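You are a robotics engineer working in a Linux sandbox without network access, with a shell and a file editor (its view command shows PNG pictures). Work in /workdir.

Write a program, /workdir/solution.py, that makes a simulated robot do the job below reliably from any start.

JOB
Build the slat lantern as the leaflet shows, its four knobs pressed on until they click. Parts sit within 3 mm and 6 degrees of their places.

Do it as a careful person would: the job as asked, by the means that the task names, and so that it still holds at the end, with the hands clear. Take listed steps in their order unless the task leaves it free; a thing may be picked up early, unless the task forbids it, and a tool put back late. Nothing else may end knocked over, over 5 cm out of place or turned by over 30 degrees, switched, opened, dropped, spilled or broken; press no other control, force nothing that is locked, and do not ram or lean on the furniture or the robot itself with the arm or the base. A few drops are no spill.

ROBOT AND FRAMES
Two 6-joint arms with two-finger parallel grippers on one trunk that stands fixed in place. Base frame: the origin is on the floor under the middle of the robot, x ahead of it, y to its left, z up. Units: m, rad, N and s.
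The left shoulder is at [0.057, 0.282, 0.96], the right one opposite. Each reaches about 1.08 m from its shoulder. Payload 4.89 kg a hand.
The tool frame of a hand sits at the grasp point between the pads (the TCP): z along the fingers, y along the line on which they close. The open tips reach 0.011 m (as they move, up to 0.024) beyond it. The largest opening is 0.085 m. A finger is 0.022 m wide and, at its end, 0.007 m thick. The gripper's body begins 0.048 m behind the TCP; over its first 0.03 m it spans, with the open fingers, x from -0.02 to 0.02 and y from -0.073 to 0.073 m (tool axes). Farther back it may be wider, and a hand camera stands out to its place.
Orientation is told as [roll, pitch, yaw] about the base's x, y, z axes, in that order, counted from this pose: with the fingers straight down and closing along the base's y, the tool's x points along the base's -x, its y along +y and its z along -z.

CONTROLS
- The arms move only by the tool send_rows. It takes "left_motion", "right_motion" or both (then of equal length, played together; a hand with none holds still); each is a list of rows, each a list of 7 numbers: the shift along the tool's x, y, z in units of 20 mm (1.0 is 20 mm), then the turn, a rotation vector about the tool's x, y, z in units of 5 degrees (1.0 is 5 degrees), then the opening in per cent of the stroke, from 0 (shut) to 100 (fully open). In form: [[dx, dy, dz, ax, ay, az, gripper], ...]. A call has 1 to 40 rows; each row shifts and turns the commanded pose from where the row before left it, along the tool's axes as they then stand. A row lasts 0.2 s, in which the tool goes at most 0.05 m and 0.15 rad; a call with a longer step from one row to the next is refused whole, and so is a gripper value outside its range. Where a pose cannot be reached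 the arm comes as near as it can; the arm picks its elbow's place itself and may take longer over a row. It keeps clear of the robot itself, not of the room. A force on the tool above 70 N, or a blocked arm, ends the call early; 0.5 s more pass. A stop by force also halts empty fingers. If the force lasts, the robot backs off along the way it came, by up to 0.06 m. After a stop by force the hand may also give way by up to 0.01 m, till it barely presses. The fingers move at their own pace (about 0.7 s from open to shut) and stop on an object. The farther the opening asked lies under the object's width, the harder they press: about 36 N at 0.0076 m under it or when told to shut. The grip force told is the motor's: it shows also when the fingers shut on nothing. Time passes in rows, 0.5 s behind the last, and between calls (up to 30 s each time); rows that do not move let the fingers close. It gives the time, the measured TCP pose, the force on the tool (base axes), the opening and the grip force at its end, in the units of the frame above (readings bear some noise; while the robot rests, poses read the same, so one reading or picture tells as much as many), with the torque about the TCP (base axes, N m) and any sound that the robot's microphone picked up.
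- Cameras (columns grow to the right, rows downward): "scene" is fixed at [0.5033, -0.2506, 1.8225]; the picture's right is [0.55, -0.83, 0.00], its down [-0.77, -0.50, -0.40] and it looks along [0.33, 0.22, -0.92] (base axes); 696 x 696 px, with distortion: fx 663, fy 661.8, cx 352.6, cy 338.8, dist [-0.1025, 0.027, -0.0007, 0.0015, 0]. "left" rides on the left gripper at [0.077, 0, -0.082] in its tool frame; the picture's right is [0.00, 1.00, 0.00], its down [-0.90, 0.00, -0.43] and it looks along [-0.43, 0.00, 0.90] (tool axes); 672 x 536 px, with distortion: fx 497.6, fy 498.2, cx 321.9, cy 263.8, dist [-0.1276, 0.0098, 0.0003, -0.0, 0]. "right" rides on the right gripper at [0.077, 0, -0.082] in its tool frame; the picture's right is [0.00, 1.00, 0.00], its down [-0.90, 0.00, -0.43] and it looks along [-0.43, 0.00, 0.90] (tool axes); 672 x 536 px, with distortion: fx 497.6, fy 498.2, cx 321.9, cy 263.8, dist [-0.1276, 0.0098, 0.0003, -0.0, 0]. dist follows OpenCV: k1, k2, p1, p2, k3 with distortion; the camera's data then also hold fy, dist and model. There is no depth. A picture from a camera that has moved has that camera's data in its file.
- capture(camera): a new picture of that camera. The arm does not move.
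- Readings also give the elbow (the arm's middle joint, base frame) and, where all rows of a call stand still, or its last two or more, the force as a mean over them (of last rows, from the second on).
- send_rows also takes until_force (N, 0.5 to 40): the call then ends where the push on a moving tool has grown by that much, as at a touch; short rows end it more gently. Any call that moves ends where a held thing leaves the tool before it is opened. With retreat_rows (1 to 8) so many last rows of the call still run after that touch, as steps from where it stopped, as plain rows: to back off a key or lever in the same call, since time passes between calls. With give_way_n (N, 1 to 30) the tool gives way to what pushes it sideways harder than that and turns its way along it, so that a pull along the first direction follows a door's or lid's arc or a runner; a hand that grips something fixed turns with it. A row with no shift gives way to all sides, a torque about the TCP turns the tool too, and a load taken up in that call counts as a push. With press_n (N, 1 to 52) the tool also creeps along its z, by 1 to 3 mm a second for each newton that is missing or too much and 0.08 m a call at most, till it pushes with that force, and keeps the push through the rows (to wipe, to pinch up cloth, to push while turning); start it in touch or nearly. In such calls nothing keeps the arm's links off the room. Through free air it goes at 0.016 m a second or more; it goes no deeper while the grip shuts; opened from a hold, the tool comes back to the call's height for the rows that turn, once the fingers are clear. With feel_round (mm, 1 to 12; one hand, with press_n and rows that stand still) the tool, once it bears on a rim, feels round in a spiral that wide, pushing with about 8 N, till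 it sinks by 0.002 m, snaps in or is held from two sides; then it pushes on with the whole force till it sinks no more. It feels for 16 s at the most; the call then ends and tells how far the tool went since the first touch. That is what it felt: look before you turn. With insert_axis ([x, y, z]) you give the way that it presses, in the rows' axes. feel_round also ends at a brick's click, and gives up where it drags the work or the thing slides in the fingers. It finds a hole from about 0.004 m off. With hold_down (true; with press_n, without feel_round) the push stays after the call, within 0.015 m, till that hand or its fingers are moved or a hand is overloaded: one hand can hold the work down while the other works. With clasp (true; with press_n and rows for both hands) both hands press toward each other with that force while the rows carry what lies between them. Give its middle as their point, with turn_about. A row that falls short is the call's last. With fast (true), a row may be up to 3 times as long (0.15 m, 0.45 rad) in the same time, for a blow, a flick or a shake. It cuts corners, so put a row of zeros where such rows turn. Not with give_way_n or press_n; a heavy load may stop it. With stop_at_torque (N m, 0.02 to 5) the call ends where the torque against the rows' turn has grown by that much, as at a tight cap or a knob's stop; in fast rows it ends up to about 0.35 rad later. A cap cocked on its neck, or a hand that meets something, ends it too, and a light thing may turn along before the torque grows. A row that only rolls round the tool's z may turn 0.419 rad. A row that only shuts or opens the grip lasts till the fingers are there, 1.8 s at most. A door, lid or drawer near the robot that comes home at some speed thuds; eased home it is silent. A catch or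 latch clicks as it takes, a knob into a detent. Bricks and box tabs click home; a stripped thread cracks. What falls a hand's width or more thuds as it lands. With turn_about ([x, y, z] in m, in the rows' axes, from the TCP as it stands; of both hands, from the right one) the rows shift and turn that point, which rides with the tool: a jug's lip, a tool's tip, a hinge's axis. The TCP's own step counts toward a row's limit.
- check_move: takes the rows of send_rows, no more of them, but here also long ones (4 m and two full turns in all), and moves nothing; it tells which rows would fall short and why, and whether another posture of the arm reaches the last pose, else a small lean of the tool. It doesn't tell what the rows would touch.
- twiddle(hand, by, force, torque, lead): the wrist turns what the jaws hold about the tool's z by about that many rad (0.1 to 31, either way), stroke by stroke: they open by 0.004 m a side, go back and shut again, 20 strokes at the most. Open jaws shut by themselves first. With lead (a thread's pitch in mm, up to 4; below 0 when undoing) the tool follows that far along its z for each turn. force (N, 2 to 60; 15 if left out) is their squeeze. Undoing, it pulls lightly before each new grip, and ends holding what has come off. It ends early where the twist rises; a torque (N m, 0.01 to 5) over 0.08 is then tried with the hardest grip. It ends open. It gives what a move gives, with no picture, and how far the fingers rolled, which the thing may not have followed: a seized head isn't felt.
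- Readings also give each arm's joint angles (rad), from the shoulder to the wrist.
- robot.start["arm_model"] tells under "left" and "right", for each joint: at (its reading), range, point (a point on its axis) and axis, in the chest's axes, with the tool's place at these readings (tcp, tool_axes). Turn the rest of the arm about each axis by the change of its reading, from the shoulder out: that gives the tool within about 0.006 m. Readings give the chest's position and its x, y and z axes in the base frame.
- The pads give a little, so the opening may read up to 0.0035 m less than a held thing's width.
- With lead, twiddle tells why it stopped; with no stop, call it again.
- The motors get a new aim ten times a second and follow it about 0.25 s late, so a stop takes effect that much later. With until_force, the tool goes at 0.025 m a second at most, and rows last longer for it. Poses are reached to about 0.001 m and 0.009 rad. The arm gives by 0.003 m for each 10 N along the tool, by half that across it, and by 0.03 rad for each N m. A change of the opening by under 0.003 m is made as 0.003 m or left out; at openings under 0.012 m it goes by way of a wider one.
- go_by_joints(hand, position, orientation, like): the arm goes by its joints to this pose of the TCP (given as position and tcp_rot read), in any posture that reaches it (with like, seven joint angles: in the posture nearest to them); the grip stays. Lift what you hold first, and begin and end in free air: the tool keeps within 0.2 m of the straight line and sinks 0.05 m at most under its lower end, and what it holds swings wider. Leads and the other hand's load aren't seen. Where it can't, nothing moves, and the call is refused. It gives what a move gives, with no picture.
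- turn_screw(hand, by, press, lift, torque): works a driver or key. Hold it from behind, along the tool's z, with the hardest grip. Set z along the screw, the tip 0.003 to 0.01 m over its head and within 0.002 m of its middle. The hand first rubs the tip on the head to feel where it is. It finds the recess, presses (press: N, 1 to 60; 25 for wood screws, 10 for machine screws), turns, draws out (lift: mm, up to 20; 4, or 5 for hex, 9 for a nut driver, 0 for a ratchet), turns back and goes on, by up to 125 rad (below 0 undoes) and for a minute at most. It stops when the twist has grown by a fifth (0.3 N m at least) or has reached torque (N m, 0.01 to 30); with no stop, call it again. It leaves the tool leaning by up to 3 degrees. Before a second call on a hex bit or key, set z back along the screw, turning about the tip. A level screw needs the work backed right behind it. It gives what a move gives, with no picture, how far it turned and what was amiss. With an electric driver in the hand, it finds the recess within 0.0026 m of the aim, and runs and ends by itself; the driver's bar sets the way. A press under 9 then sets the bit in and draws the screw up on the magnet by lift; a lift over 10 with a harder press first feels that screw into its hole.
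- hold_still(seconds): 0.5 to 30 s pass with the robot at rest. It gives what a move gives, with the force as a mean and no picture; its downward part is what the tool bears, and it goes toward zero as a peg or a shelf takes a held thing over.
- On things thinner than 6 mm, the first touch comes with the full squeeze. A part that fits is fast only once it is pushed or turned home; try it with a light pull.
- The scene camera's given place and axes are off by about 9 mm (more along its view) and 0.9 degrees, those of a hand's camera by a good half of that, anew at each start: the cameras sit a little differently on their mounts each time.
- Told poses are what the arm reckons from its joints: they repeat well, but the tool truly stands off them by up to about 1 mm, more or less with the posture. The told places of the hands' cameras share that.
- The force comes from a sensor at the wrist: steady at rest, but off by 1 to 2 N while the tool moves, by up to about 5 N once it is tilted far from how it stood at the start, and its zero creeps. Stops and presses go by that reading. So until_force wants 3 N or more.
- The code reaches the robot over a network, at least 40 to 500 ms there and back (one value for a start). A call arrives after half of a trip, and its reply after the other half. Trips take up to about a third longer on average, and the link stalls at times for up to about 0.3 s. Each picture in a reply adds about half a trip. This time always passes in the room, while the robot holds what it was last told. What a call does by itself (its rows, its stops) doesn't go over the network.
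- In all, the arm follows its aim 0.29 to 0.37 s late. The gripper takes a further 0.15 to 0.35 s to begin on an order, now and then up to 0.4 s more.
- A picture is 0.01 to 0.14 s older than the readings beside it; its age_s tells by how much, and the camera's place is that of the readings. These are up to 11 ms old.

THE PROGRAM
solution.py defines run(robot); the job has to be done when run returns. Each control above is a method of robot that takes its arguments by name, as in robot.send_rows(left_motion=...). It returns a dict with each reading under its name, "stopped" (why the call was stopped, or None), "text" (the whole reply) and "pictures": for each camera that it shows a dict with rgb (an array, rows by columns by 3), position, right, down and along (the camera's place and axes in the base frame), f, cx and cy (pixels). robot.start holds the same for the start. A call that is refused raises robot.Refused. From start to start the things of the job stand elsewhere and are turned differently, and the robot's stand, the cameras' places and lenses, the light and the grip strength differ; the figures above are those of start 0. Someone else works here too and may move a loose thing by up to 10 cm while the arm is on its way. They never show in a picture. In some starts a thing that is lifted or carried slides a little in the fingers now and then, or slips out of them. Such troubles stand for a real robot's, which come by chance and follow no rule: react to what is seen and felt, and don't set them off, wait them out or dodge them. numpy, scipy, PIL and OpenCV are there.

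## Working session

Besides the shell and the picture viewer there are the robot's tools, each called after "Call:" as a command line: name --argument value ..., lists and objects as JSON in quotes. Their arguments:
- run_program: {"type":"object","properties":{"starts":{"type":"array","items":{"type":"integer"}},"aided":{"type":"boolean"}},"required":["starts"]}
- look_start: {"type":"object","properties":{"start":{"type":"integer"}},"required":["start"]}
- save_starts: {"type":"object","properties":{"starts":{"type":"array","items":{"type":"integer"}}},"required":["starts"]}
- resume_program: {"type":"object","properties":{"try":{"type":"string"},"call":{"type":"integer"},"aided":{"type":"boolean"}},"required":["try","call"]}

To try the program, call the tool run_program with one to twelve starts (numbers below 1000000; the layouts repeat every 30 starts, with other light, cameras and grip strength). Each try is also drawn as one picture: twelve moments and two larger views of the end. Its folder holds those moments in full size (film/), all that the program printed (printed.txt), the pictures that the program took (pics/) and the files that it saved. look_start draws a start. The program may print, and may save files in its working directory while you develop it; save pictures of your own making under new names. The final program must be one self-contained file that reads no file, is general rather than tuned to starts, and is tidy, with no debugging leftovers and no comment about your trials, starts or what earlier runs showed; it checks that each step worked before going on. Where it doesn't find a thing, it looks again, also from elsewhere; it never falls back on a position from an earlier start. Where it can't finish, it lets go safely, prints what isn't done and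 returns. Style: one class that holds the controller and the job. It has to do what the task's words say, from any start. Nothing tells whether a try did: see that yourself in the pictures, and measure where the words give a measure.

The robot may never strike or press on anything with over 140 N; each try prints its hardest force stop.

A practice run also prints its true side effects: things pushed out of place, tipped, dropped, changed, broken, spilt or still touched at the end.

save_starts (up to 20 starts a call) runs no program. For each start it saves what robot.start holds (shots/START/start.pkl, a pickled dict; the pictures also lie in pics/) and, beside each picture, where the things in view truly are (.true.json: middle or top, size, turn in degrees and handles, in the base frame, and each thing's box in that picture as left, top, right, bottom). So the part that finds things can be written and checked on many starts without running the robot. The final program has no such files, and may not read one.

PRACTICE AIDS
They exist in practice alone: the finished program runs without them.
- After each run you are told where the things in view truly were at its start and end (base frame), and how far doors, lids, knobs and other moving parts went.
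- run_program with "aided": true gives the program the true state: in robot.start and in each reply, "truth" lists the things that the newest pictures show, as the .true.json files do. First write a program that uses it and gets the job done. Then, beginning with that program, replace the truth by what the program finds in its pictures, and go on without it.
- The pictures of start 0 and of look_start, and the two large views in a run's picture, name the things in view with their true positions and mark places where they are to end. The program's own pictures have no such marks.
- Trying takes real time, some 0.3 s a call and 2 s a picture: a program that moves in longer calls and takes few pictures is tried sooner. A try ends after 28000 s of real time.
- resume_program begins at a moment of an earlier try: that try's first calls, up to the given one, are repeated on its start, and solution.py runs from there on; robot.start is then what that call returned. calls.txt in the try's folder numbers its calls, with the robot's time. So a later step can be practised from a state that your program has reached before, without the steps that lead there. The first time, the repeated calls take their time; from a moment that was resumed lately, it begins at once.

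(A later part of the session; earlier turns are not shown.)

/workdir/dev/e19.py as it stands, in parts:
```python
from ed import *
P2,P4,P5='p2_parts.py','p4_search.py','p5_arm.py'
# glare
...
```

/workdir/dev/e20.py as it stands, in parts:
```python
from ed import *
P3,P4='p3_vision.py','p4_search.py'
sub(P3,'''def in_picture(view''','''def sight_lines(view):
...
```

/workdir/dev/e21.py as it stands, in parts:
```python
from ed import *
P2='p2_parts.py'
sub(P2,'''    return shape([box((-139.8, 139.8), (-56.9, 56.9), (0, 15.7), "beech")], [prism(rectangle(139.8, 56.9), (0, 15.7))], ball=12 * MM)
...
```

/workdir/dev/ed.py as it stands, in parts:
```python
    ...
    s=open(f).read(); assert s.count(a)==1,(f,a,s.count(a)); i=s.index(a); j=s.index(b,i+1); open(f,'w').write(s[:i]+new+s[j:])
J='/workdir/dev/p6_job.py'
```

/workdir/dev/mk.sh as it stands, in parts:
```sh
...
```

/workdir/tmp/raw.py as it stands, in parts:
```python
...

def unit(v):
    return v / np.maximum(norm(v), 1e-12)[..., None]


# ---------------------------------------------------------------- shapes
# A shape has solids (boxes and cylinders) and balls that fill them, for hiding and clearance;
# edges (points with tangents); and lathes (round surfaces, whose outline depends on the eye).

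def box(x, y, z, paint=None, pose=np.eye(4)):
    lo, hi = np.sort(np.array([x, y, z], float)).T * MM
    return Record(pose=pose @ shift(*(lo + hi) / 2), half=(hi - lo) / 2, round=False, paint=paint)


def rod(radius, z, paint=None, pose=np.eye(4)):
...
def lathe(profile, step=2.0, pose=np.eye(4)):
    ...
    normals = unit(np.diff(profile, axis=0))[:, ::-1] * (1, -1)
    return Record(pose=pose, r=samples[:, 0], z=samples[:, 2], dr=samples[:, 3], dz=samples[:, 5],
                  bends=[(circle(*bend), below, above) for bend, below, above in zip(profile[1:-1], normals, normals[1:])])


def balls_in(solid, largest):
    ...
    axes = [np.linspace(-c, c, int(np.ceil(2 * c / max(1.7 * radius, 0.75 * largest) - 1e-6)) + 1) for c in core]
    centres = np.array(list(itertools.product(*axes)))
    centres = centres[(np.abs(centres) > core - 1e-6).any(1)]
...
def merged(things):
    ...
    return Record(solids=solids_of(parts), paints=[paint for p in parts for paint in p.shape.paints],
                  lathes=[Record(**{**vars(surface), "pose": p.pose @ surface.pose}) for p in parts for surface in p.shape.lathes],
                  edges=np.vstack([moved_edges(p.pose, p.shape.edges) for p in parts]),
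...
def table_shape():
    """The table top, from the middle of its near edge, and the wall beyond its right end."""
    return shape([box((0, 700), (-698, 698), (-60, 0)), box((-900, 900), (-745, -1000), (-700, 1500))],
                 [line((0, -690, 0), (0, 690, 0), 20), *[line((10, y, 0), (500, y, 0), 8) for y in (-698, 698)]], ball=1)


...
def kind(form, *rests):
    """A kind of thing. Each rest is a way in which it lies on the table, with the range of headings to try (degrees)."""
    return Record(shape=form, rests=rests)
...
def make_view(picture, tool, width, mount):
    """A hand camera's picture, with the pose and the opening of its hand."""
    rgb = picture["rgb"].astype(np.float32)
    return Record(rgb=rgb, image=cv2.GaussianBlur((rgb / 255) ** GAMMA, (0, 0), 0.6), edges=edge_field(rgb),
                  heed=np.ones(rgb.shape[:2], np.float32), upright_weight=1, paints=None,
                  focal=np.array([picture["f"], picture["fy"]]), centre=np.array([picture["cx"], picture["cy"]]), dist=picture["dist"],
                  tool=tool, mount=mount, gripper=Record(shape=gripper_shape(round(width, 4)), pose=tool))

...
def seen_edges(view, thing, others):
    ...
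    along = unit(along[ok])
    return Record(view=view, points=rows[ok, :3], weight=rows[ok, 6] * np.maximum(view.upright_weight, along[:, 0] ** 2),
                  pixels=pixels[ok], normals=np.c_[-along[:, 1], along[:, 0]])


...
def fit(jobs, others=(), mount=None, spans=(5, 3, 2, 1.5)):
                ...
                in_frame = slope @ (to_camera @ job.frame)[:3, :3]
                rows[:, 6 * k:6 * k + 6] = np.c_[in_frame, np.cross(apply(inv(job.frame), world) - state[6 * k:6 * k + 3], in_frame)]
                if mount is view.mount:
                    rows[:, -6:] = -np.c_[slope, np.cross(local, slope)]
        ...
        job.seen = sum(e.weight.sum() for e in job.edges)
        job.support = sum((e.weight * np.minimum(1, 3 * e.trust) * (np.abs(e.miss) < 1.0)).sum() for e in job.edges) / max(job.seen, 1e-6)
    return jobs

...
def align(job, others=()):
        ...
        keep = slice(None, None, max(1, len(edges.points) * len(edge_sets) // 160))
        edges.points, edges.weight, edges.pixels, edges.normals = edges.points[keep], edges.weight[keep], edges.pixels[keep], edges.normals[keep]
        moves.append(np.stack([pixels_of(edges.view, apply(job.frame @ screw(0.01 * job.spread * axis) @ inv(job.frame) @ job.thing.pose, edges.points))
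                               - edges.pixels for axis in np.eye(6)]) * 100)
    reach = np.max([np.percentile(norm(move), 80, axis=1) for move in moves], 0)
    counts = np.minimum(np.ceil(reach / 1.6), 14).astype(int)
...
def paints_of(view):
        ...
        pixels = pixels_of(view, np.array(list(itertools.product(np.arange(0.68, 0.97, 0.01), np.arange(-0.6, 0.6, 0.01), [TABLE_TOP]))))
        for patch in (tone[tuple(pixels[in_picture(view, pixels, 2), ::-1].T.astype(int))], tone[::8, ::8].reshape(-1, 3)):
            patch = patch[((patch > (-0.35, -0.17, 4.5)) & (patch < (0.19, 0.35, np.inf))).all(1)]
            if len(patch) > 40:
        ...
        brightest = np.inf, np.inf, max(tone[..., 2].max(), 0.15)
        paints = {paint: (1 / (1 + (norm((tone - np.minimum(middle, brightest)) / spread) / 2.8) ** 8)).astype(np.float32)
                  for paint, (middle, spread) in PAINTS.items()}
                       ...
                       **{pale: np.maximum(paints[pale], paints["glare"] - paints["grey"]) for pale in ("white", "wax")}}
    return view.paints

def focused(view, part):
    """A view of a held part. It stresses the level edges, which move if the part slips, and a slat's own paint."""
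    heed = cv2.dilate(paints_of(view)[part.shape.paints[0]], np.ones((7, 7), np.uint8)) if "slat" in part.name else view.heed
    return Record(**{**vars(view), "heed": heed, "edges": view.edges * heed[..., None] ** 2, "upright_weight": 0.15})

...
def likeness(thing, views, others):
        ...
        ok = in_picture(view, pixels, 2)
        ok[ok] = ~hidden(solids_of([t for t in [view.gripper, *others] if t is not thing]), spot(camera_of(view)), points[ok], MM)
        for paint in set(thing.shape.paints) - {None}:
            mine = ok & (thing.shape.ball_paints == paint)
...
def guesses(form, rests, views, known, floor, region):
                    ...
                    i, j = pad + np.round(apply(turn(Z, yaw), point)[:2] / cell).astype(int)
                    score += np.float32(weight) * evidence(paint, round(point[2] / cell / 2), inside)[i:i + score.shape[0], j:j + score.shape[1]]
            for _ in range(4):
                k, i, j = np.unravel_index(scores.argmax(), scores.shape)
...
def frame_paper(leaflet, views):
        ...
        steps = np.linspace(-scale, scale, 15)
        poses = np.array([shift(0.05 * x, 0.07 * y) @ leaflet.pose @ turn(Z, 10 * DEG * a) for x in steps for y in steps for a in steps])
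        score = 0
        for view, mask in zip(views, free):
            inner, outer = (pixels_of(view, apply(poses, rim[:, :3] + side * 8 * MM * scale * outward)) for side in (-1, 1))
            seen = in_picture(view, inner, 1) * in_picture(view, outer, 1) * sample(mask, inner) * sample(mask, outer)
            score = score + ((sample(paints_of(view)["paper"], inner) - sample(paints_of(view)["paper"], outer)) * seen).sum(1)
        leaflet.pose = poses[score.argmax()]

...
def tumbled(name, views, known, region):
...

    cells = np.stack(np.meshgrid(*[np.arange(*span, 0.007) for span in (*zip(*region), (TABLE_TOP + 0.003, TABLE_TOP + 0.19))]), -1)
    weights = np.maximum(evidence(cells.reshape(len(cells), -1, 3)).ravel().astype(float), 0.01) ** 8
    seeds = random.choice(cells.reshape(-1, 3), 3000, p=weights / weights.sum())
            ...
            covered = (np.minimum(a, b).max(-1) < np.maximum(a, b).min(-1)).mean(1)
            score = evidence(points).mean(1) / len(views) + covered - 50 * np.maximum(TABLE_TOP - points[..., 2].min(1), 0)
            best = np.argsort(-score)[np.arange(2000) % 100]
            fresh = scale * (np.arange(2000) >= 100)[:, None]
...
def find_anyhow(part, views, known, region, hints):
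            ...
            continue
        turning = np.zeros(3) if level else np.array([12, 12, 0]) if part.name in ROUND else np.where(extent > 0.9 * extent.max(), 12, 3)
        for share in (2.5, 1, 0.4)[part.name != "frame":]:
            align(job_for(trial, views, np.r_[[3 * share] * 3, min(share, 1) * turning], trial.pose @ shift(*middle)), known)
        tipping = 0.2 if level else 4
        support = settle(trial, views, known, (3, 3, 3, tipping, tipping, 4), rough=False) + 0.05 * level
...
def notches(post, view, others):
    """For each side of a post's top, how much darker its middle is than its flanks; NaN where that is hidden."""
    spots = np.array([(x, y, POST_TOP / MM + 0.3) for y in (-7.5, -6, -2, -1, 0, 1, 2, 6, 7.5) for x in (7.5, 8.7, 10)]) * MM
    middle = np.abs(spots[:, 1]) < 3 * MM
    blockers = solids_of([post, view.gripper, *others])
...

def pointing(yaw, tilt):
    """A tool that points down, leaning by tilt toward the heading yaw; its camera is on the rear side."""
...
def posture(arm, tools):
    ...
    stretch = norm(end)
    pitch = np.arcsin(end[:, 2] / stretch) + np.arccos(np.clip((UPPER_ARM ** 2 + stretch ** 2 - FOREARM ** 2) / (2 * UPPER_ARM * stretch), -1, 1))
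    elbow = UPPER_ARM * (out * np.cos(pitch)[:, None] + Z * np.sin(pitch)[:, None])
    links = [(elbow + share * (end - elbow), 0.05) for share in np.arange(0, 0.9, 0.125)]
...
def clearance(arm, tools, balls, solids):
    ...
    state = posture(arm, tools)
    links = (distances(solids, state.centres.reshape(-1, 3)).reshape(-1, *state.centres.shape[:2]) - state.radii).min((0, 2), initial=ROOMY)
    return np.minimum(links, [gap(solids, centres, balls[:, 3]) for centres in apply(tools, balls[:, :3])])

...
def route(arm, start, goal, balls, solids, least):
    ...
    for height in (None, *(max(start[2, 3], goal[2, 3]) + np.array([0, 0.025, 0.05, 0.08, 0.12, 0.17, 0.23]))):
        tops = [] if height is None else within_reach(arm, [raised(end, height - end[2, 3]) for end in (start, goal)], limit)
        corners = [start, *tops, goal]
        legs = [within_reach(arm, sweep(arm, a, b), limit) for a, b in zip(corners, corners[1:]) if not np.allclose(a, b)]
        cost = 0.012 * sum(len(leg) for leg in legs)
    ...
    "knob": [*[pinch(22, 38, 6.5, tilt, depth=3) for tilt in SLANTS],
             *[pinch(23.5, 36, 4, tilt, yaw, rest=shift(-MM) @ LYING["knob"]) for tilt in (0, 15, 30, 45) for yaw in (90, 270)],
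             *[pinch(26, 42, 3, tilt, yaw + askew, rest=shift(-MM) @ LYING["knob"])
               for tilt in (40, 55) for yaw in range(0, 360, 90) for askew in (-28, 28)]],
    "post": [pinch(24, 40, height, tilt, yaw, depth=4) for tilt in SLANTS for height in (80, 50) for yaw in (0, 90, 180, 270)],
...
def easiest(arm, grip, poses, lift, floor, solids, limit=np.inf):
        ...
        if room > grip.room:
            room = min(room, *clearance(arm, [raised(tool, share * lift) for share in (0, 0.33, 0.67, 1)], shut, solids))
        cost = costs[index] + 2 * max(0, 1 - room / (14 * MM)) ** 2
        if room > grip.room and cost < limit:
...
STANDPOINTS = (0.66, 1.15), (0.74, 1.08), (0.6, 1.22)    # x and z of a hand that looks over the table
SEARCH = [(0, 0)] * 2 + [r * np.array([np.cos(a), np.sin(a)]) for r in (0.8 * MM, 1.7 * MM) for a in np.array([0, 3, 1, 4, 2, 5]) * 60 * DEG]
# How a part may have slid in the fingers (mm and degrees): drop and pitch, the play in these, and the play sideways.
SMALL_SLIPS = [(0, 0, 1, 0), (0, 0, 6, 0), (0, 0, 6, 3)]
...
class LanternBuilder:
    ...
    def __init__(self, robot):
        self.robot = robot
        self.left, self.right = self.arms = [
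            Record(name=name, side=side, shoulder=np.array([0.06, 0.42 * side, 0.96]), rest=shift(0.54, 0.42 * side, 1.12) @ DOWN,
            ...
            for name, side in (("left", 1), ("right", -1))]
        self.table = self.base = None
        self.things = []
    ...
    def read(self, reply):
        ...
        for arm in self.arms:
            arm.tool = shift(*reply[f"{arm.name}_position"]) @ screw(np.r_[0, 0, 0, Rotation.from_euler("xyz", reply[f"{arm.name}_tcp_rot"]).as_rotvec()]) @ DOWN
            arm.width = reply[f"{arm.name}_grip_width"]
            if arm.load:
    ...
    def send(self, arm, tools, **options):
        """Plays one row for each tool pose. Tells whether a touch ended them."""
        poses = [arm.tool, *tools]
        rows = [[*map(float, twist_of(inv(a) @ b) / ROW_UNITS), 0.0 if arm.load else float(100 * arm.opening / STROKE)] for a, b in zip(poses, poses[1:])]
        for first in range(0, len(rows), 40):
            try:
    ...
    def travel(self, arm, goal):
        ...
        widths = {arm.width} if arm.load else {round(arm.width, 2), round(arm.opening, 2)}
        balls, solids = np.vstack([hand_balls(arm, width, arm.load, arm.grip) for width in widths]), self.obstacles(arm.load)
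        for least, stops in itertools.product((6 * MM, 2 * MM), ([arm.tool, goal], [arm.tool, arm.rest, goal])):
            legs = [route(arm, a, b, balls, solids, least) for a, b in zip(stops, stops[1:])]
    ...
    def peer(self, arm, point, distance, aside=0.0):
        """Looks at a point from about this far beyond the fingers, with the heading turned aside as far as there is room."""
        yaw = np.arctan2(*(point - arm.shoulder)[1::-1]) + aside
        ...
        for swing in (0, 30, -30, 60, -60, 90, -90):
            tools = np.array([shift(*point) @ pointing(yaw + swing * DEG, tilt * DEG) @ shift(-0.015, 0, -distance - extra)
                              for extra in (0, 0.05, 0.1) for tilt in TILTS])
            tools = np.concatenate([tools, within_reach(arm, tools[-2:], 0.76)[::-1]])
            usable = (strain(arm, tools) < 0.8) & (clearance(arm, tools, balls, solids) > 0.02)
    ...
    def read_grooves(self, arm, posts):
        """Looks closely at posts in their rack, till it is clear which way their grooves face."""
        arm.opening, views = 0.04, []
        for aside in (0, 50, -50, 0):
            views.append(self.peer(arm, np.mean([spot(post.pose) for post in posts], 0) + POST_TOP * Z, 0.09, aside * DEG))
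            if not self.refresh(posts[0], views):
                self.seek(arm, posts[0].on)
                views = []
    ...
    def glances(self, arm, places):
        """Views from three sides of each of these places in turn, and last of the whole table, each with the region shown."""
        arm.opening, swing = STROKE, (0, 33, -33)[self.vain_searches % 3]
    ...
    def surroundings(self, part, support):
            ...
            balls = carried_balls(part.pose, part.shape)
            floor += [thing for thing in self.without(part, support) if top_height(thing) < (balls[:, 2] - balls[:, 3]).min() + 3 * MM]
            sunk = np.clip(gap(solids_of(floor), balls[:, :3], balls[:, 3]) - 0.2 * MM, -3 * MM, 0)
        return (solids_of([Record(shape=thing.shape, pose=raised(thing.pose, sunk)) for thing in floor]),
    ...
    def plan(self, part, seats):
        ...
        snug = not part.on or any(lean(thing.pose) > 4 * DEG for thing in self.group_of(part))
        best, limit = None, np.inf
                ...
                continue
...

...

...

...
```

```bash
cd /workdir/dev; mkdir -p v9; cp p?_*.py v9/; cat > e23.py <<'E'
from ed import *
import re
P1,P2,P3,P4,P5=['/workdir/dev/'+f for f in('p1_geometry.py','p2_parts.py','p3_vision.py','p4_search.py','p5_arm.py')]
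# helpers
sub(P1,'''def unit(v):
    return v / np.maximum(norm(v), 1e-12)[..., None]
''','''def unit(v):
    return v / np.maximum(norm(v), 1e-12)[..., None]


def lattice(*axes):
    """All combinations of these values, one in each row."""
    return np.array(list(itertools.product(*axes)))


def altered(record, **changes):
    """A copy of a record, with these changes."""
    return Record(**{**vars(record), **changes})
''')
def balanced(s,i):
    d=0
    for j in range(i,len(s)):
        d+=s[j] in '([{'; d-=s[j] in ')]}'
        if d==0: return j
for f in (P1,P2,P3,P4,P5,J):
    s=open(f).read()
    head,keep='',''
    key='np.array(list(itertools.product('
    pos=0
    while (i:=s.find(key,pos))>=0:
        j=balanced(s,i+len(key)-1); inner=s[i+len(key):j]; assert s[j:j+3]==')))'
        if 'one in each row' in s[i-60:i]: pos=j; continue
        s=s[:i]+'lattice('+inner+')'+s[j+3:]
    s=re.sub(r'Record\(\*\*vars\(([\w\[\]]+)\)\)',r'altered(\1)',s)
    key='Record(**{**vars('; pos=0
    while (i:=s.find(key,pos))>=0:
        j=balanced(s,i+len(key)-1); what=s[i+len(key):j]; k=balanced(s,i+9); rest=s[j+1:k]
        if what=='record': pos=j; continue
        s=s[:i]+'altered('+what+re.sub(r'"(\w+)": ',r'\1=',rest)+')'+s[k+2:]
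    open(f,'w').write(s)
sub(P1,'''    return Record(pose=pose, r=samples[:, 0], z=samples[:, 2], dr=samples[:, 3], dz=samples[:, 5],
                  bends=[(circle(*bend), below, above) for bend, below, above in zip(profile[1:-1], normals, normals[1:])])
''','''    bends = [(circle(*bend), below, above) for bend, below, above in zip(profile[1:-1], normals, normals[1:])]
    return Record(pose=pose, r=samples[:, 0], z=samples[:, 2], dr=samples[:, 3], dz=samples[:, 5], bends=bends)
''')
sub(P2,'''    """A kind of thing. Each rest is a way in which it lies on the table, with the range of headings to try (degrees)."""''',
'''    """A kind of thing. Each rest is a way in which it lies on the table, with the headings to try (degrees)."""''')
sub(P2,'''    return shape([box((0, 700), (-698, 698), (-60, 0)), box((-900, 900), (-745, -1000), (-700, 1500))],
                 [line((0, -690, 0), (0, 690, 0), 20), *[line((10, y, 0), (500, y, 0), 8) for y in (-698, 698)]], ball=1)
''','''    edges = [line((0, -690, 0), (0, 690, 0), 20), *[line((10, y, 0), (500, y, 0), 8) for y in (-698, 698)]]
    return shape([box((0, 700), (-698, 698), (-60, 0)), box((-900, 900), (-745, -1000), (-700, 1500))], edges, ball=1)
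''')
sub(P3,'''                  focal=np.array([picture["f"], picture["fy"]]), centre=np.array([picture["cx"], picture["cy"]]), dist=picture["dist"],
                  tool=tool,''','''                  focal=np.array([picture["f"], picture["fy"]]), centre=np.array([picture["cx"], picture["cy"]]),
                  dist=picture["dist"], tool=tool,''')
sub(P3,'''tool=tool, mount=mount, gripper=Record(shape=gripper_shape(round(width, 4)), pose=tool))''','''tool=tool, mount=mount, gripper=gripper)''')
sub(P3,'''    rgb = picture["rgb"].astype(np.float32)
''','''    rgb = picture["rgb"].astype(np.float32)
    gripper = Record(shape=gripper_shape(round(width, 4)), pose=tool)
''')
sub(P3,'''    return Record(view=view, points=rows[ok, :3], weight=rows[ok, 6] * np.maximum(view.upright_weight, along[:, 0] ** 2),
                  pixels=pixels[ok], normals=np.c_[-along[:, 1], along[:, 0]])
''','''    weight = rows[ok, 6] * np.maximum(view.upright_weight, along[:, 0] ** 2)
    normals = np.c_[-along[:, 1], along[:, 0]]
    return Record(view=view, points=rows[ok, :3], weight=weight, pixels=pixels[ok], normals=normals)
''')
sub(P3,'''                rows[:, 6 * k:6 * k + 6] = np.c_[in_frame, np.cross(apply(inv(job.frame), world) - state[6 * k:6 * k + 3], in_frame)]
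''','''                levers = apply(inv(job.frame), world) - state[6 * k:6 * k + 3]
                rows[:, 6 * k:6 * k + 6] = np.c_[in_frame, np.cross(levers, in_frame)]
''')
sub(P3,'''        job.support = sum((e.weight * np.minimum(1, 3 * e.trust) * (np.abs(e.miss) < 1.0)).sum() for e in job.edges) / max(job.seen, 1e-6)
''','''        borne_out = sum((e.weight * np.minimum(1, 3 * e.trust) * (np.abs(e.miss) < 1.0)).sum() for e in job.edges)
        job.support = borne_out / max(job.seen, 1e-6)
''')
between(P3,'        edges.points, edges.weight, edges.pixels, edges.normals = edges.points[keep]','    reach = np.max','''        edges.points, edges.weight = edges.points[keep], edges.weight[keep]
        edges.pixels, edges.normals = edges.pixels[keep], edges.normals[keep]
        poses = [job.frame @ screw(0.01 * job.spread * axis) @ inv(job.frame) @ job.thing.pose for axis in np.eye(6)]
        moves.append((pixels_of(edges.view, apply(np.array(poses), edges.points)) - edges.pixels) * 100)
''')
sub(P4,'''        for patch in (tone[tuple(pixels[in_picture(view, pixels, 2), ::-1].T.astype(int))], tone[::8, ::8].reshape(-1, 3)):
''','''        columns, rows = pixels[in_picture(view, pixels, 2)].T.astype(int)
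        for patch in (tone[rows, columns], tone[::8, ::8].reshape(-1, 3)):
''')
between(P4,'        paints = {paint: (1 / (1','    return view.paints','''        paints = view.paints = {}
        for paint, (middle, spread) in PAINTS.items():
            off = norm((tone - np.minimum(middle, brightest)) / spread)
            paints[paint] = (1 / (1 + (off / 2.8) ** 8)).astype(np.float32)
        paints["any post"] = paints["white"] + paints["walnut"]
        paints["any slat"] = sum(paints[paint] for paint in LAYERS)
        for pale in ("white", "wax"):
            paints[pale] = np.maximum(paints[pale], paints["glare"] - paints["grey"])
''')
sub(P4,'''    heed = cv2.dilate(paints_of(view)[part.shape.paints[0]], np.ones((7, 7), np.uint8)) if "slat" in part.name else view.heed
''','''    heed = view.heed
    if family(part) == "slat":
        heed = cv2.dilate(paints_of(view)[part.shape.paints[0]], np.ones((7, 7), np.uint8))
''')
sub(P4,'''        ok[ok] = ~hidden(solids_of([t for t in [view.gripper, *others] if t is not thing]), spot(camera_of(view)), points[ok], MM)
''','''        blockers = solids_of([t for t in [view.gripper, *others] if t is not thing])
        ok[ok] = ~hidden(blockers, spot(camera_of(view)), points[ok], MM)
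''')
sub(P4,'''                    score += np.float32(weight) * evidence(paint, round(point[2] / cell / 2), inside)[i:i + score.shape[0], j:j + score.shape[1]]
''','''                    layer = evidence(paint, round(point[2] / cell / 2), inside)
                    score += np.float32(weight) * layer[i:i + score.shape[0], j:j + score.shape[1]]
''')
sub(P4,'''    options = [altered(thing, pose=thing.pose @ turn(Z, k * 90 * DEG)) for k in range(2 if thing.name == "frame" else 4)]
''','''    quarters = 2 if thing.name == "frame" else 4
    options = [altered(thing, pose=thing.pose @ turn(Z, k * 90 * DEG)) for k in range(quarters)]
''')
sub(P4,'''        poses = np.array([shift(0.05 * x, 0.07 * y) @ leaflet.pose @ turn(Z, 10 * DEG * a) for x in steps for y in steps for a in steps])
''','''        poses = np.array([shift(0.05 * x, 0.07 * y) @ leaflet.pose @ turn(Z, 10 * DEG * a)
                          for x, y, a in lattice(steps, steps, steps)])
''')
sub(P4,'''            score = score + ((sample(paints_of(view)["paper"], inner) - sample(paints_of(view)["paper"], outer)) * seen).sum(1)
''','''            paper = paints_of(view)["paper"]
            score = score + ((sample(paper, inner) - sample(paper, outer)) * seen).sum(1)
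''')
sub(P4,'''    cells = np.stack(np.meshgrid(*[np.arange(*span, 0.007) for span in (*zip(*region), (TABLE_TOP + 0.003, TABLE_TOP + 0.19))]), -1)
''','''    spans = *zip(*region), (TABLE_TOP + 0.003, TABLE_TOP + 0.19)
    cells = np.stack(np.meshgrid(*[np.arange(*span, 0.007) for span in spans]), -1)
''')
sub(P4,'''            score = evidence(points).mean(1) / len(views) + covered - 50 * np.maximum(TABLE_TOP - points[..., 2].min(1), 0)
''','''            sunk = np.maximum(TABLE_TOP - points[..., 2].min(1), 0)
            score = evidence(points).mean(1) / len(views) + covered - 50 * sunk
''')
between(P4,'        turning = np.zeros(3) if level','        tipping = 0.2','''        turning = np.array([12, 12, 0]) if part.name in ROUND else np.where(extent > 0.9 * extent.max(), 12, 3)
        for share in (2.5, 1, 0.4)[part.name != "frame":]:
            spread = np.r_[[3 * share] * 3, (0 if level else min(share, 1)) * turning]
            align(job_for(trial, views, spread, trial.pose @ shift(*middle)), known)
''')
sub(P4,'''    spots = np.array([(x, y, POST_TOP / MM + 0.3) for y in (-7.5, -6, -2, -1, 0, 1, 2, 6, 7.5) for x in (7.5, 8.7, 10)]) * MM
''','''    spots = lattice((7.5, 8.7, 10), (-7.5, -6, -2, -1, 0, 1, 2, 6, 7.5), [POST_TOP / MM + 0.3]) * MM
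''')
sub(P5,'''    pitch = np.arcsin(end[:, 2] / stretch) + np.arccos(np.clip((UPPER_ARM ** 2 + stretch ** 2 - FOREARM ** 2) / (2 * UPPER_ARM * stretch), -1, 1))
''','''    cosine = (UPPER_ARM ** 2 + stretch ** 2 - FOREARM ** 2) / (2 * UPPER_ARM * stretch)
    pitch = np.arcsin(end[:, 2] / stretch) + np.arccos(np.clip(cosine, -1, 1))
''')
sub(P5,'''    links = (distances(solids, state.centres.reshape(-1, 3)).reshape(-1, *state.centres.shape[:2]) - state.radii).min((0, 2), initial=ROOMY)
''','''    apart = distances(solids, state.centres.reshape(-1, 3)).reshape(-1, *state.centres.shape[:2])
    links = (apart - state.radii).min((0, 2), initial=ROOMY)
''')
sub(P5,'''        tops = [] if height is None else within_reach(arm, [raised(end, height - end[2, 3]) for end in (start, goal)], limit)
        corners = [start, *tops, goal]
''','''        corners = [start, goal]
        if height is not None:
            corners[1:1] = within_reach(arm, [raised(end, height - end[2, 3]) for end in corners], limit)
''')
sub(P5,'''             *[pinch(23.5, 36, 4, tilt, yaw, rest=shift(-MM) @ LYING["knob"]) for tilt in (0, 15, 30, 45) for yaw in (90, 270)],
''','''             *[pinch(23.5, 36, 4, tilt, yaw, rest=shift(-MM) @ LYING["knob"])
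               for tilt in (0, 15, 30, 45) for yaw in (90, 270)],
''')
sub(P5,'''            room = min(room, *clearance(arm, [raised(tool, share * lift) for share in (0, 0.33, 0.67, 1)], shut, solids))
''','''            way_up = [raised(tool, share * lift) for share in (0, 0.33, 0.67, 1)]
            room = min(room, *clearance(arm, way_up, shut, solids))
''')
sub(J,'''SEARCH = [(0, 0)] * 2 + [r * np.array([np.cos(a), np.sin(a)]) for r in (0.8 * MM, 1.7 * MM) for a in np.array([0, 3, 1, 4, 2, 5]) * 60 * DEG]
''','''SEARCH = [(0, 0)] * 2 + [apply(turn(Z, k * 60 * DEG), r * MM * X)[:2] for r in (0.8, 1.7) for k in (0, 3, 1, 4, 2, 5)]
''')
between(J,'        self.left, self.right = self.arms = [','        self.table = self.base','''        self.left, self.right = self.arms = new_arm("left", 1), new_arm("right", -1)
''')
sub(P5,'''def pointing(yaw, tilt):''','''def new_arm(name, side):
    return Record(name=name, side=side, shoulder=np.array([0.06, 0.42 * side, 0.96]),
                  rest=shift(0.54, 0.42 * side, 1.12) @ DOWN, mount=Record(pose=CAMERA_MOUNT),
                  opening=STROKE, load=None, pinch=None, grip=None)


def pointing(yaw, tilt):''')
sub(J,'''            arm.tool = shift(*reply[f"{arm.name}_position"]) @ screw(np.r_[0, 0, 0, Rotation.from_euler("xyz", reply[f"{arm.name}_tcp_rot"]).as_rotvec()]) @ DOWN
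''','''            rotation = Rotation.from_euler("xyz", reply[f"{arm.name}_tcp_rot"])
            arm.tool = screw(np.r_[reply[f"{arm.name}_position"], rotation.as_rotvec()]) @ DOWN
''')
between(J,'        poses = [arm.tool, *tools]','        for first in range','''        poses, opening = [arm.tool, *tools], 0.0 if arm.load else float(100 * arm.opening / STROKE)
        rows = [[*map(float, twist_of(inv(a) @ b) / ROW_UNITS), opening] for a, b in zip(poses, poses[1:])]
''')
sub(J,'''        balls, solids = np.vstack([hand_balls(arm, width, arm.load, arm.grip) for width in widths]), self.obstacles(arm.load)
''','''        balls = np.vstack([hand_balls(arm, width, arm.load, arm.grip) for width in widths])
        solids = self.obstacles(arm.load)
''')
sub(J,'''        """Looks at a point from about this far beyond the fingers, with the heading turned aside as far as there is room."""''',
'''        """Looks at a point from about this far beyond the fingers, and from as far aside as there is room."""''')
sub(J,'''            tools = np.array([shift(*point) @ pointing(yaw + swing * DEG, tilt * DEG) @ shift(-0.015, 0, -distance - extra)
                              for extra in (0, 0.05, 0.1) for tilt in TILTS])
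''','''            aims = [shift(*point) @ pointing(yaw + swing * DEG, tilt * DEG) for tilt in TILTS]
            tools = np.array([aim @ shift(-0.015, 0, -distance - extra) for extra in (0, 0.05, 0.1) for aim in aims])
''')
sub(J,'''        arm.opening, views = 0.04, []
        for aside in (0, 50, -50, 0):
            views.append(self.peer(arm, np.mean([spot(post.pose) for post in posts], 0) + POST_TOP * Z, 0.09, aside * DEG))
''','''        arm.opening, views = 0.04, []
        for aside in (0, 50, -50, 0):
            tops = np.mean([spot(post.pose) for post in posts], 0) + POST_TOP * Z
            views.append(self.peer(arm, tops, 0.09, aside * DEG))
''')
sub(J,'''"""Views from three sides of each of these places in turn, and last of the whole table, each with the region shown."""''',
'''"""Views from three sides of each of these places, and last of the whole table, each with the region shown."""''')
sub(J,'''            floor += [thing for thing in self.without(part, support) if top_height(thing) < (balls[:, 2] - balls[:, 3]).min() + 3 * MM]
''','''            foot = (balls[:, 2] - balls[:, 3]).min()
            floor += [thing for thing in self.without(part, support) if top_height(thing) < foot + 3 * MM]
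''')
sub(J,'''        best, limit = None, np.inf
        for grip, arm in itertools.product(grips_for(part, snug), self.arms):
            if any(old.grip is grip and old.arm is arm and norm(old.point - spot(part.pose)) < 4 * MM for old in self.missed):
                continue
            start = easiest(arm, grip, starts, self.depth_of(part) + HOVER, *here, limit - grip.cost)
            end = start and easiest(arm, grip, ends, self.entry(part, seats[0]) - seats[0].fall, *there, limit - grip.cost - start[0])
''','''        missed = [old for old in self.missed if norm(old.point - spot(part.pose)) < 4 * MM]
        lift, descent = self.depth_of(part) + HOVER, self.entry(part, seats[0]) - seats[0].fall
        best, limit = None, np.inf
        for grip, arm in itertools.product(grips_for(part, snug), self.arms):
            if any(old.grip is grip and old.arm is arm for old in missed):
                continue
            start = easiest(arm, grip, starts, lift, *here, limit - grip.cost)
            end = start and easiest(arm, grip, ends, descent, *there, limit - grip.cost - start[0])
''')
sub(J,'''        points = lattice(np.arange(lo[0] + 0.05, 0.9, 0.02), np.arange(lo[1] + 0.15, hi[1] - 0.1, 0.02), [TABLE_TOP + 0.01])
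''','''        xs, ys = np.arange(lo[0] + 0.05, 0.9, 0.02), np.arange(lo[1] + 0.15, hi[1] - 0.1, 0.02)
        points = lattice(xs, ys, [TABLE_TOP + 0.01])
''')
between(J,'        costs = [0.5 * norm(points - spot(part.pose))','        poses = []','''        common = 0.5 * norm(points - spot(part.pose)) + np.where(room < 0.035, np.inf, 5 * np.maximum(0.08 - room, 0))
        tools = np.array([shift(*point) @ DOWN for point in points])
        costs = [common + 3 * np.maximum(posture(arm, tools).stretch - 0.7, 0) for arm in self.arms]
''')
sub(J,'''        if seen and norm(spot(arm.grip) - spot(way.grip.pose)) < 5 * MM and angle_between(arm.grip, way.grip.pose) < 5 * DEG:
''','''        slid, turned = norm(spot(arm.grip) - spot(way.grip.pose)), angle_between(arm.grip, way.grip.pose)
        if seen and slid < 5 * MM and turned < 5 * DEG:
''')
sub(J,'''"""Lowers the held part from just over its seat's mouth, as far as the hand has room. Tells whether it went in."""''',
'''"""Lowers the held part into its seat, as far as the hand has room. Tells whether it went in."""''')
sub(J,'''            free = clearance(arm, [raised(arm.tool, e - height()) for e in ends], hand_balls(arm, arm.pinch.opening), self.obstacles(arm.load)) > 3.5 * MM
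''','''            tools = [raised(arm.tool, level - height()) for level in ends]
            free = clearance(arm, tools, hand_balls(arm, arm.pinch.opening), self.obstacles(arm.load)) > 3.5 * MM
''')
sub(J,'''"""One go at bringing a part to one of these seats; if it goes wrong, the part is put back. Tells whether it got there."""''',
'''"""One go at bringing a part to one of these seats, or else back. Tells whether it got there."""''')
sub(J,'''"""Takes a fallen or hemmed-in part one step on: upright, a slat onto its end, to lie more handily, or toward more room."""''',
'''"""Takes a fallen or hemmed-in part one step on: upright, onto its end, to lie handier, or to more room."""''')
sub(J,'''"""The untried move that leaves a part easiest to grip, or else with more room and nearer. None if there is none."""''',
'''"""The untried move that leaves a part easiest to grip, or else with more room and nearer; or None."""''')
between(J,'        solids, moves = solids_of(self.without(part)), []','        for move in sorted(moves','''        solids, moves = solids_of(self.without(part)), []
        lift, around = self.depth_of(part) + HOVER, self.surroundings(part, None)
        for move in nudges(part, solids, self.table):
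            if any(norm(move.point - old.point) < 0.012 and unit(move.stroke) @ unit(old.stroke) > 0.8
                   for old in self.nudged):
                continue
            poses = same_poses(part, shift(*move.offset) @ part.pose)
            costs = [way[0] + grip.cost for grip in grips_for(part) for arm in self.arms
                     if (way := easiest(arm, grip, poses, lift, *around, 4))]
            reach = min(norm((spot(poses[0]) - arm.shoulder)[:2]) for arm in self.arms)
            move.handy = bool(costs)
            move.cost = min(costs + [6]) - 100 * move.gain + 10 * norm(move.offset) + 20 * max(0, reach - 0.85)
            moves.append(move)
''')
sub(J,'''        ways = [(way[0] + grip.cost, arm, poses[way[1]] @ grip.pose) for grip in GRIPS["fingertips"] for arm in self.arms
''','''        ways = [(way[0] + grip.cost, arm, poses[way[1]] @ grip.pose)
                for grip in GRIPS["fingertips"] for arm in self.arms
''')
sub(J,'''                fits[fits] = clearance(arm, ends[fits], hand_balls(arm, grip.opening), self.obstacles(*group)) > 8 * MM if fits.any() else []
''','''                if fits.any():
                    room = clearance(arm, ends[fits], hand_balls(arm, grip.opening), self.obstacles(*group))
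                    fits[fits] = room > 8 * MM
''')
between(J,'        corners = np.array([self.base.pose @ shift(*corner','        self.slide(self.base, offset, [lantern','''        def out_of_reach(offset):
            pose = shift(*offset) @ self.base.pose
            corners = np.array([pose @ shift(*corner * MM, 0.18) @ DOWN for corner in SOCKETS])
            sides = np.array([pose @ turn(Z, k * 90 * DEG) @ shift(55 * MM, 0, 0.22) @ DOWN for k in range(4)])
            return max(overreach(self.right, corners, 0.775), overreach(self.left, sides, 0.775))

        rack, = self.named("slat rack")
        lane = trail(rack, self.rack_offset(rack))
        offset = self.best_offset(self.base, out_of_reach, lane)
        bulk = shape([box((-75, 75), (-75, 75), (0, 210))], ball=0.04)
        lantern = Record(name="lantern", shape=bulk, pose=shift(*offset) @ self.base.pose, on=None)
''')
sub(J,'''            return shift(*middle[:2], self.base.pose[2, 3] + BASE_TOP + layer * SLAT_HEIGHT) @ turn(Z, np.arctan2(along[1], along[0]))

        return seat(f"the {title} grooves", pose, POST_TOP - layer * SLAT_HEIGHT, self.base, posts, fall=0.024 if layer == 0 else 0)
''','''            foot = self.base.pose[2, 3] + BASE_TOP + layer * SLAT_HEIGHT
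            return shift(*middle[:2], foot) @ turn(Z, np.arctan2(along[1], along[0]))

        depth = POST_TOP - layer * SLAT_HEIGHT
        return seat(f"the {title} grooves", pose, depth, self.base, posts, fall=0.024 if layer == 0 else 0)
''')
between(J,'        base, dish, candle, frame, post_rack, slat_rack','        posts = self.choose_door','''        base, dish, candle, frame = (self.named(name)[0] for name in ("base", "dish", "candle", "frame"))
        post_rack, slat_rack = (self.named(name)[0] for name in STOCK)
        self.install(dish, seat("the recess", lambda: raised(base.pose, BASE_TOP - RECESS_DEPTH), RECESS_DEPTH, base))
        self.install(candle, seat("the dish", lambda: moved_to(base.pose, spot(dish.pose) + DISH_FLOOR * Z),
                                  16 * MM, base, [dish]))
''')
sub(J,'''        self.install(frame, seat("its place over the pins", lambda: base.pose @ shift(z=BASE_TOP + POST_TOP) @ turn(Z, 90 * DEG), PIN, base))
''','''        on_posts = shift(z=BASE_TOP + POST_TOP) @ turn(Z, 90 * DEG)
        self.install(frame, seat("its place over the pins", lambda: base.pose @ on_posts, PIN, base))
''')
E
python e23.py && cat p[1-9]_*.py > ../tmp/raw.py; python wrap.py ../tmp/raw.py ../tmp/wr.py; awk 'length>120' ../tmp/wr.py; wc -l ../tmp/wr.py; diff ../tmp/raw.py ../tmp/wr.py | grep '^>' | cut -c3- | head -130; tail -2 ../tmp/mock.txt | cut -c1-150
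```

```text
2269 ../tmp/wr.py
    solids = [box(x, y, (0, 12), "walnut") for s in (-1, 1)
              for x, y in (((-75, 75), (40 * s, 75 * s)), ((40 * s, 75 * s), (-40, 40)))]
    return shape([rod(18.8, (0, 68.5), "wax"), rod(1, (68.5, 77))],
                 [circle(18.7, 68.5, weight=0.7), circle(18.7, 0.8, weight=0.5)], [lathe([(18.8, 1), (18.8, 68)], 3)])
                   box((-7.5, 7.5), (outer, spine), (tip - 40, tip - 6.5)),
                   box((-13, 13), (face + side, spine + side * 2), (tip - 39, -55)),
        edges += [line((11, skin, tip - 32.7), (11, skin, tip - 4.8), 1),
                  line((11, outer, tip - 29.7), (11, outer, tip - 4.8), 1),
                  line((9.4, face, tip - 1.22), (9.4, outer, tip - 1.22), 0.5),
                  line((-11, face, tip - 37.66), (-11, face, tip - 4.8), 1),
                  line((-6.2, face, tip), (6.2, face, tip), 1),
                  line((-11, face, tip - 37.66), (-11, skin + side * 1.5, tip - 37.66), 0.5, trim=0.5)]
            inner, outer = (pixels_of(view, apply(poses, rim[:, :3] + side * 8 * MM * scale * outward))
                            for side in (-1, 1))
        middles = (seeds + random.normal(0, 0.012, seeds.shape)
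                   - (name == "frame") * turns.apply(random.choice(probes, len(seeds))))
                  centres=np.stack([centre for centre, _ in links], 1) + arm.shoulder,
                  radii=np.array([r for _, r in links]))
    balls = [gripper_shape(round(width, 3)).balls, carried_balls(CAMERA_MOUNT, CAMERA),
             carried_balls(arm.mount.pose, CAMERA)]
        legs = [within_reach(arm, sweep(arm, a, b), limit)
                for a, b in zip(corners, corners[1:]) if not np.allclose(a, b)]
    return Record(pose=pose, width=width * MM, opening=opening * MM, cost=abs(tilt) / 40 + 2 * snug,
                  room=(-1 if snug else 2.5) * MM)
    "post": [pinch(24, 40, height, tilt, yaw, depth=4) for tilt in SLANTS for height in (80, 50)
             for yaw in (0, 90, 180, 270)],
             pinch(6, 18, 24, 0, along=-34),
             *[pinch(39, 50, 1.6, 0, along=along, rest=LYING["slat"]) for along in (-34, 34)],
             *[pinch(39, 54, 1.6 - abs(tilt) / 50, tilt, along=-20 * np.sign(tilt), rest=LYING["slat"])
               for tilt in (0, 15, -15, 30, 40, -40, -50, -60)]],
    "post": [pinch(24, 31, height, 90, yaw, depth=4, snug=True) for height in (20, 60, 100)
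             for yaw in (0, 90, 180, 270)],
                yield Record(drawn=False, point=np.r_[behind[:2], low], stroke=offset + 7 * MM * way,
                             offset=offset, gain=gain)
        self.left_to_do = ["dish", "candle", *["corner post", "door post"] * 2,
                           *[f"{paint} slat" for paint in LAYERS] * 3, "frame", *["knob", "knob's click"] * 4]
                costs = np.array([[getattr(self.plan(post, [socket]), "cost", 10) for post in pair]
                                  for socket in sockets])
            place = seat("its place on a pin", lambda: frame.pose @ shift(*hole * MM, FRAME_TOP),
                         PIN - FRAME_TOP, base, [frame])
28: 838s cpu 8s [base -69 49] ccR30 dpR10 [slat -89 39] ysL10 [slat 89 -39] 
29: 812s cpu 8s [base -109 9] kkL0* ddR10 cpR10 dpR10 ysL10 
```

```bash
cd /workdir/dev; export OMP_NUM_THREADS=1; for f in p[1-9]_*.py; do python wrap.py $f $f; done; cat > e24.py <<'E'
from ed import *
P1,P2,P3,P4,P5=['/workdir/dev/'+f for f in('p1_geometry.py','p2_parts.py','p3_vision.py','p4_search.py','p5_arm.py')]
sub(P5,'''    "post": [pinch(24, 40, height, tilt, yaw, depth=4) for tilt in SLANTS for height in (80, 50)
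             for yaw in (0, 90, 180, 270)],''','''    "post": [pinch(24, 40, height, tilt, yaw, depth=4)
             for tilt in SLANTS for height in (80, 50) for yaw in (0, 90, 180, 270)],''')
sub(P5,'''    "post": [pinch(24, 31, height, 90, yaw, depth=4, snug=True) for height in (20, 60, 100)
             for yaw in (0, 90, 180, 270)],''','''    "post": [pinch(24, 31, height, 90, yaw, depth=4, snug=True)
             for height in (20, 60, 100) for yaw in (0, 90, 180, 270)],''')
E
python e24.py; python -m pyflakes ../tmp/wr.py 2>&1 | head; cp ../tmp/mock.txt ../tmp/mock_old.txt; (python mock.py > ../tmp/mock.txt 2>&1 &); timeout 280 python t67.py 0 | tail -3; timeout 280 python t67.py 1 | tail -3; python t71.py | tail -3
```

```text
python3.13: No module named pyflakes
done
18 76 4 ['knob'] []
done
117 [117, 118, 119] prior [819.6 219.9 739.8] yaw 9.4 lean 0.2
 bare 0.7702530754069796 [819.5 219.8 740. ] yaw 9.5 lean 0.2
  True [819.5 219.8 740. ] yaw 9.5 lean 0.2 0.81 [0, 0, 0, 0, 11, 11, 11] 1.7s
```

```bash
cd /workdir/dev; sleep 100; diff <(sed 's/cpu [0-9]*s//' ../tmp/mock.txt) <(sed 's/cpu [0-9]*s//' ../tmp/mock_old.txt) | head; wc -l ../tmp/mock.txt; grep -c "Stopped\|Not done" ../tmp/mock.txt; cat hook.py; ./mk.sh
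```

```text
30 ../tmp/mock.txt
0


# ================================================================ DEV HOOK
import pickle, time, traceback, sys
class _Spy:
    def __init__(s, robot):
        s.r = robot; s.start = robot.start; s.Refused = robot.Refused; s.n = 0; s.t = 0; s.f = open("trace.txt", "w"); s.npic = 0; s.b = None; s.states = []; s.moves = []
    def note(s, *a):
        print(*a, file=s.f, flush=True)
    def __getattr__(s, name):
        fn = getattr(s.r, name)
        def call(**kw):
            s.n += 1
            stack = "/".join(f.name for f in traceback.extract_stack()[:-1] if f.name not in ("run", "work", "build", "send", "<module>", "persist", "<lambda>", "<listcomp>", "g") and "solution" in f.filename)
            try:
                rep = fn(**kw)
            except Exception as e:
                s.note(s.n, name, stack, "EXC", repr(e)[:300]); raise
            if name == "capture":
                s.npic += 1
                b = s.b; arm = b.left if kw["camera"] == "left" else b.right if kw["camera"] == "right" else b.left
                p = rep["pictures"][kw["camera"]]
                s.states.append(dict(n=s.n, stack=stack, cam=kw["camera"], tool=arm.tool.copy(), width=arm.width, mount=arm.mount.pose.copy(),
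                                     pic={k: v for k, v in p.items() if k != "rgb"}, png=cv2.imencode(".png", p["rgb"])[1].tobytes(), before=s.snap()))
                s.note(s.n, "LOOK#%d" % (len(s.states) - 1), kw["camera"], stack)
            else:
                h = "left" if "left_motion" in kw or kw.get("hand") == "left" else "right"
                rows = kw.get(h + "_motion", [])
                s.t = rep["t"]
                s.moves.append((s.n, stack, h, getattr(s.b, h).tool.copy(), kw, {k: v for k, v in rep.items() if k != "pictures"}))
                extra = {k: v for k, v in kw.items() if "motion" not in k}
                s.note(s.n, "t%.0f" % rep["t"], h[0].upper(), stack, "rows", len(rows), extra or "", "p", np.round(np.array(rep[h + "_position"]) * 1e3, 1).tolist(),
                       "F", np.round(rep[h + "_contact_force"], 1).tolist(), "w %.1f" % (rep[h + "_grip_width"] * 1e3), ("TOUCH" if "as much as was asked" in rep["stopped"] else rep["stopped"]) if rep["stopped"] else "",
                       {k: v for k, v in rep.items() if not k.startswith(("left_", "right_", "chest")) and k not in ("t", "text", "pictures", "stopped", "truth") and "allow" not in k} or "")
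                if "press_n" in kw or rep["stopped"] and "until_force" not in kw: s.note("    TEXT", repr(rep["text"][:400]), repr(rep["text"][-300:]))
            return rep
        return call
    def snap(s):
        b = s.b
        return [(t.name, t.pose.copy(), next((i for i, o in enumerate(b.things) if o is t.on), None)) for t in b.things] + ([("table", b.table.pose, None)] if b.table else [])
def run(robot):
    global fit, print
    spy = _Spy(robot)
    b = spy.b = LanternBuilder(spy)
    fit0 = fit
    import builtins
    def print(*a, **k):
        if k: return builtins.print(*a, **k)
        spy.note("PRINT", *a)
        if ": in " not in str(a[0]): builtins.print("t%.0f" % spy.t, *a)
    def wrap(name, show):
        f = getattr(b, name)
        def g(*a, **k):
            th = next((x for x in a if hasattr(x, "shape") and hasattr(x, "name")), None) or getattr(a[0], "load", None)
            p0 = th.pose.copy(); _LAST.clear()
            try:
                return f(*a, **k)
            finally:
                d = twist_of(inv(shift(*spot(p0))) @ th.pose @ inv(p0) @ shift(*spot(p0)))
                spy.note("    ", name, th.name, "d", np.round(d[:3] * 1e3, 2).tolist(), np.round(d[3:] / DEG, 2).tolist(), "sup", " ".join(_LAST))
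                if spy.states: spy.states[-1]["after"] = spy.snap()
        setattr(b, name, g)
    _LAST = []
    fa0 = find_anyhow
    def fa(part, *a):
        p = fa0(part, *a); spy.note("     FOUND", part.name, None if p is None else (np.round(spot(p) * 1e3, 1).tolist(), "z", np.round(p[:3, 2], 2).tolist(), "x", np.round(p[:3, 0], 2).tolist()), max(_LAST[-60:] or [""])); return p
    globals()["find_anyhow"] = fa
    take0 = b.take
    def take(way, part):
        t = part.pose @ way.start @ way.grip.pose; e = way.seat.pose() @ way.way @ way.grip.pose
        spy.note("     TAKE", part.name, way.arm.name, "w%.0f" % (way.grip.width * 1e3), "tilt %.0f->%.0f" % (lean(t) / DEG, lean(e) / DEG), way.seat.title, "cost %.1f" % way.cost); return take0(way, part)
    b.take = take
    def fit(*a, **k):
        out = fit0(*a, **k); _LAST.append("%.2f/%d" % (out[0].support, out[0].seen)); return out
    wrap("refit", 1); wrap("fit_load", 1)
    if "scenario" in globals(): scenario(b, spy)
    build0 = b.build
    def build():
        try: build0()
        except Exception:
            spy.note(traceback.format_exc()[-600:]); print("CRASH", [f.name for f in traceback.extract_tb(sys.exc_info()[2])][-6:])
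            for c in ("left", "right"): spy.capture(camera=c)
            raise
    b.build = build
    try:
        b.work()
    except Exception:
        try:
            for c in ("left", "right"): spy.capture(camera=c)
            robot.capture(camera="scene")
        except Exception as e: spy.note(repr(e))
        spy.note(traceback.format_exc()[-400:]); print("CRASH", [f.name for f in traceback.extract_tb(sys.exc_info()[2])][-6:], repr(sys.exc_info()[1]))
    finally:
        if spy.states: spy.states[-1]["after"] = spy.snap()
        pickle.dump(spy.states, open("states.pkl", "wb")); pickle.dump(spy.moves, open("moves.pkl", "wb"))
        builtins.print("end t%.0f calls %d pics %d cpu %.0f" % (spy.t, spy.n, spy.npic, time.process_time()))
2365 ../solution.py
```

```bash
df -h /workdir | tail -1; du -sh /workdir/runs | tail -1
```

```text
/dev/vda        252G  9.4G   72G  12% /
7.7G	/workdir/runs
```

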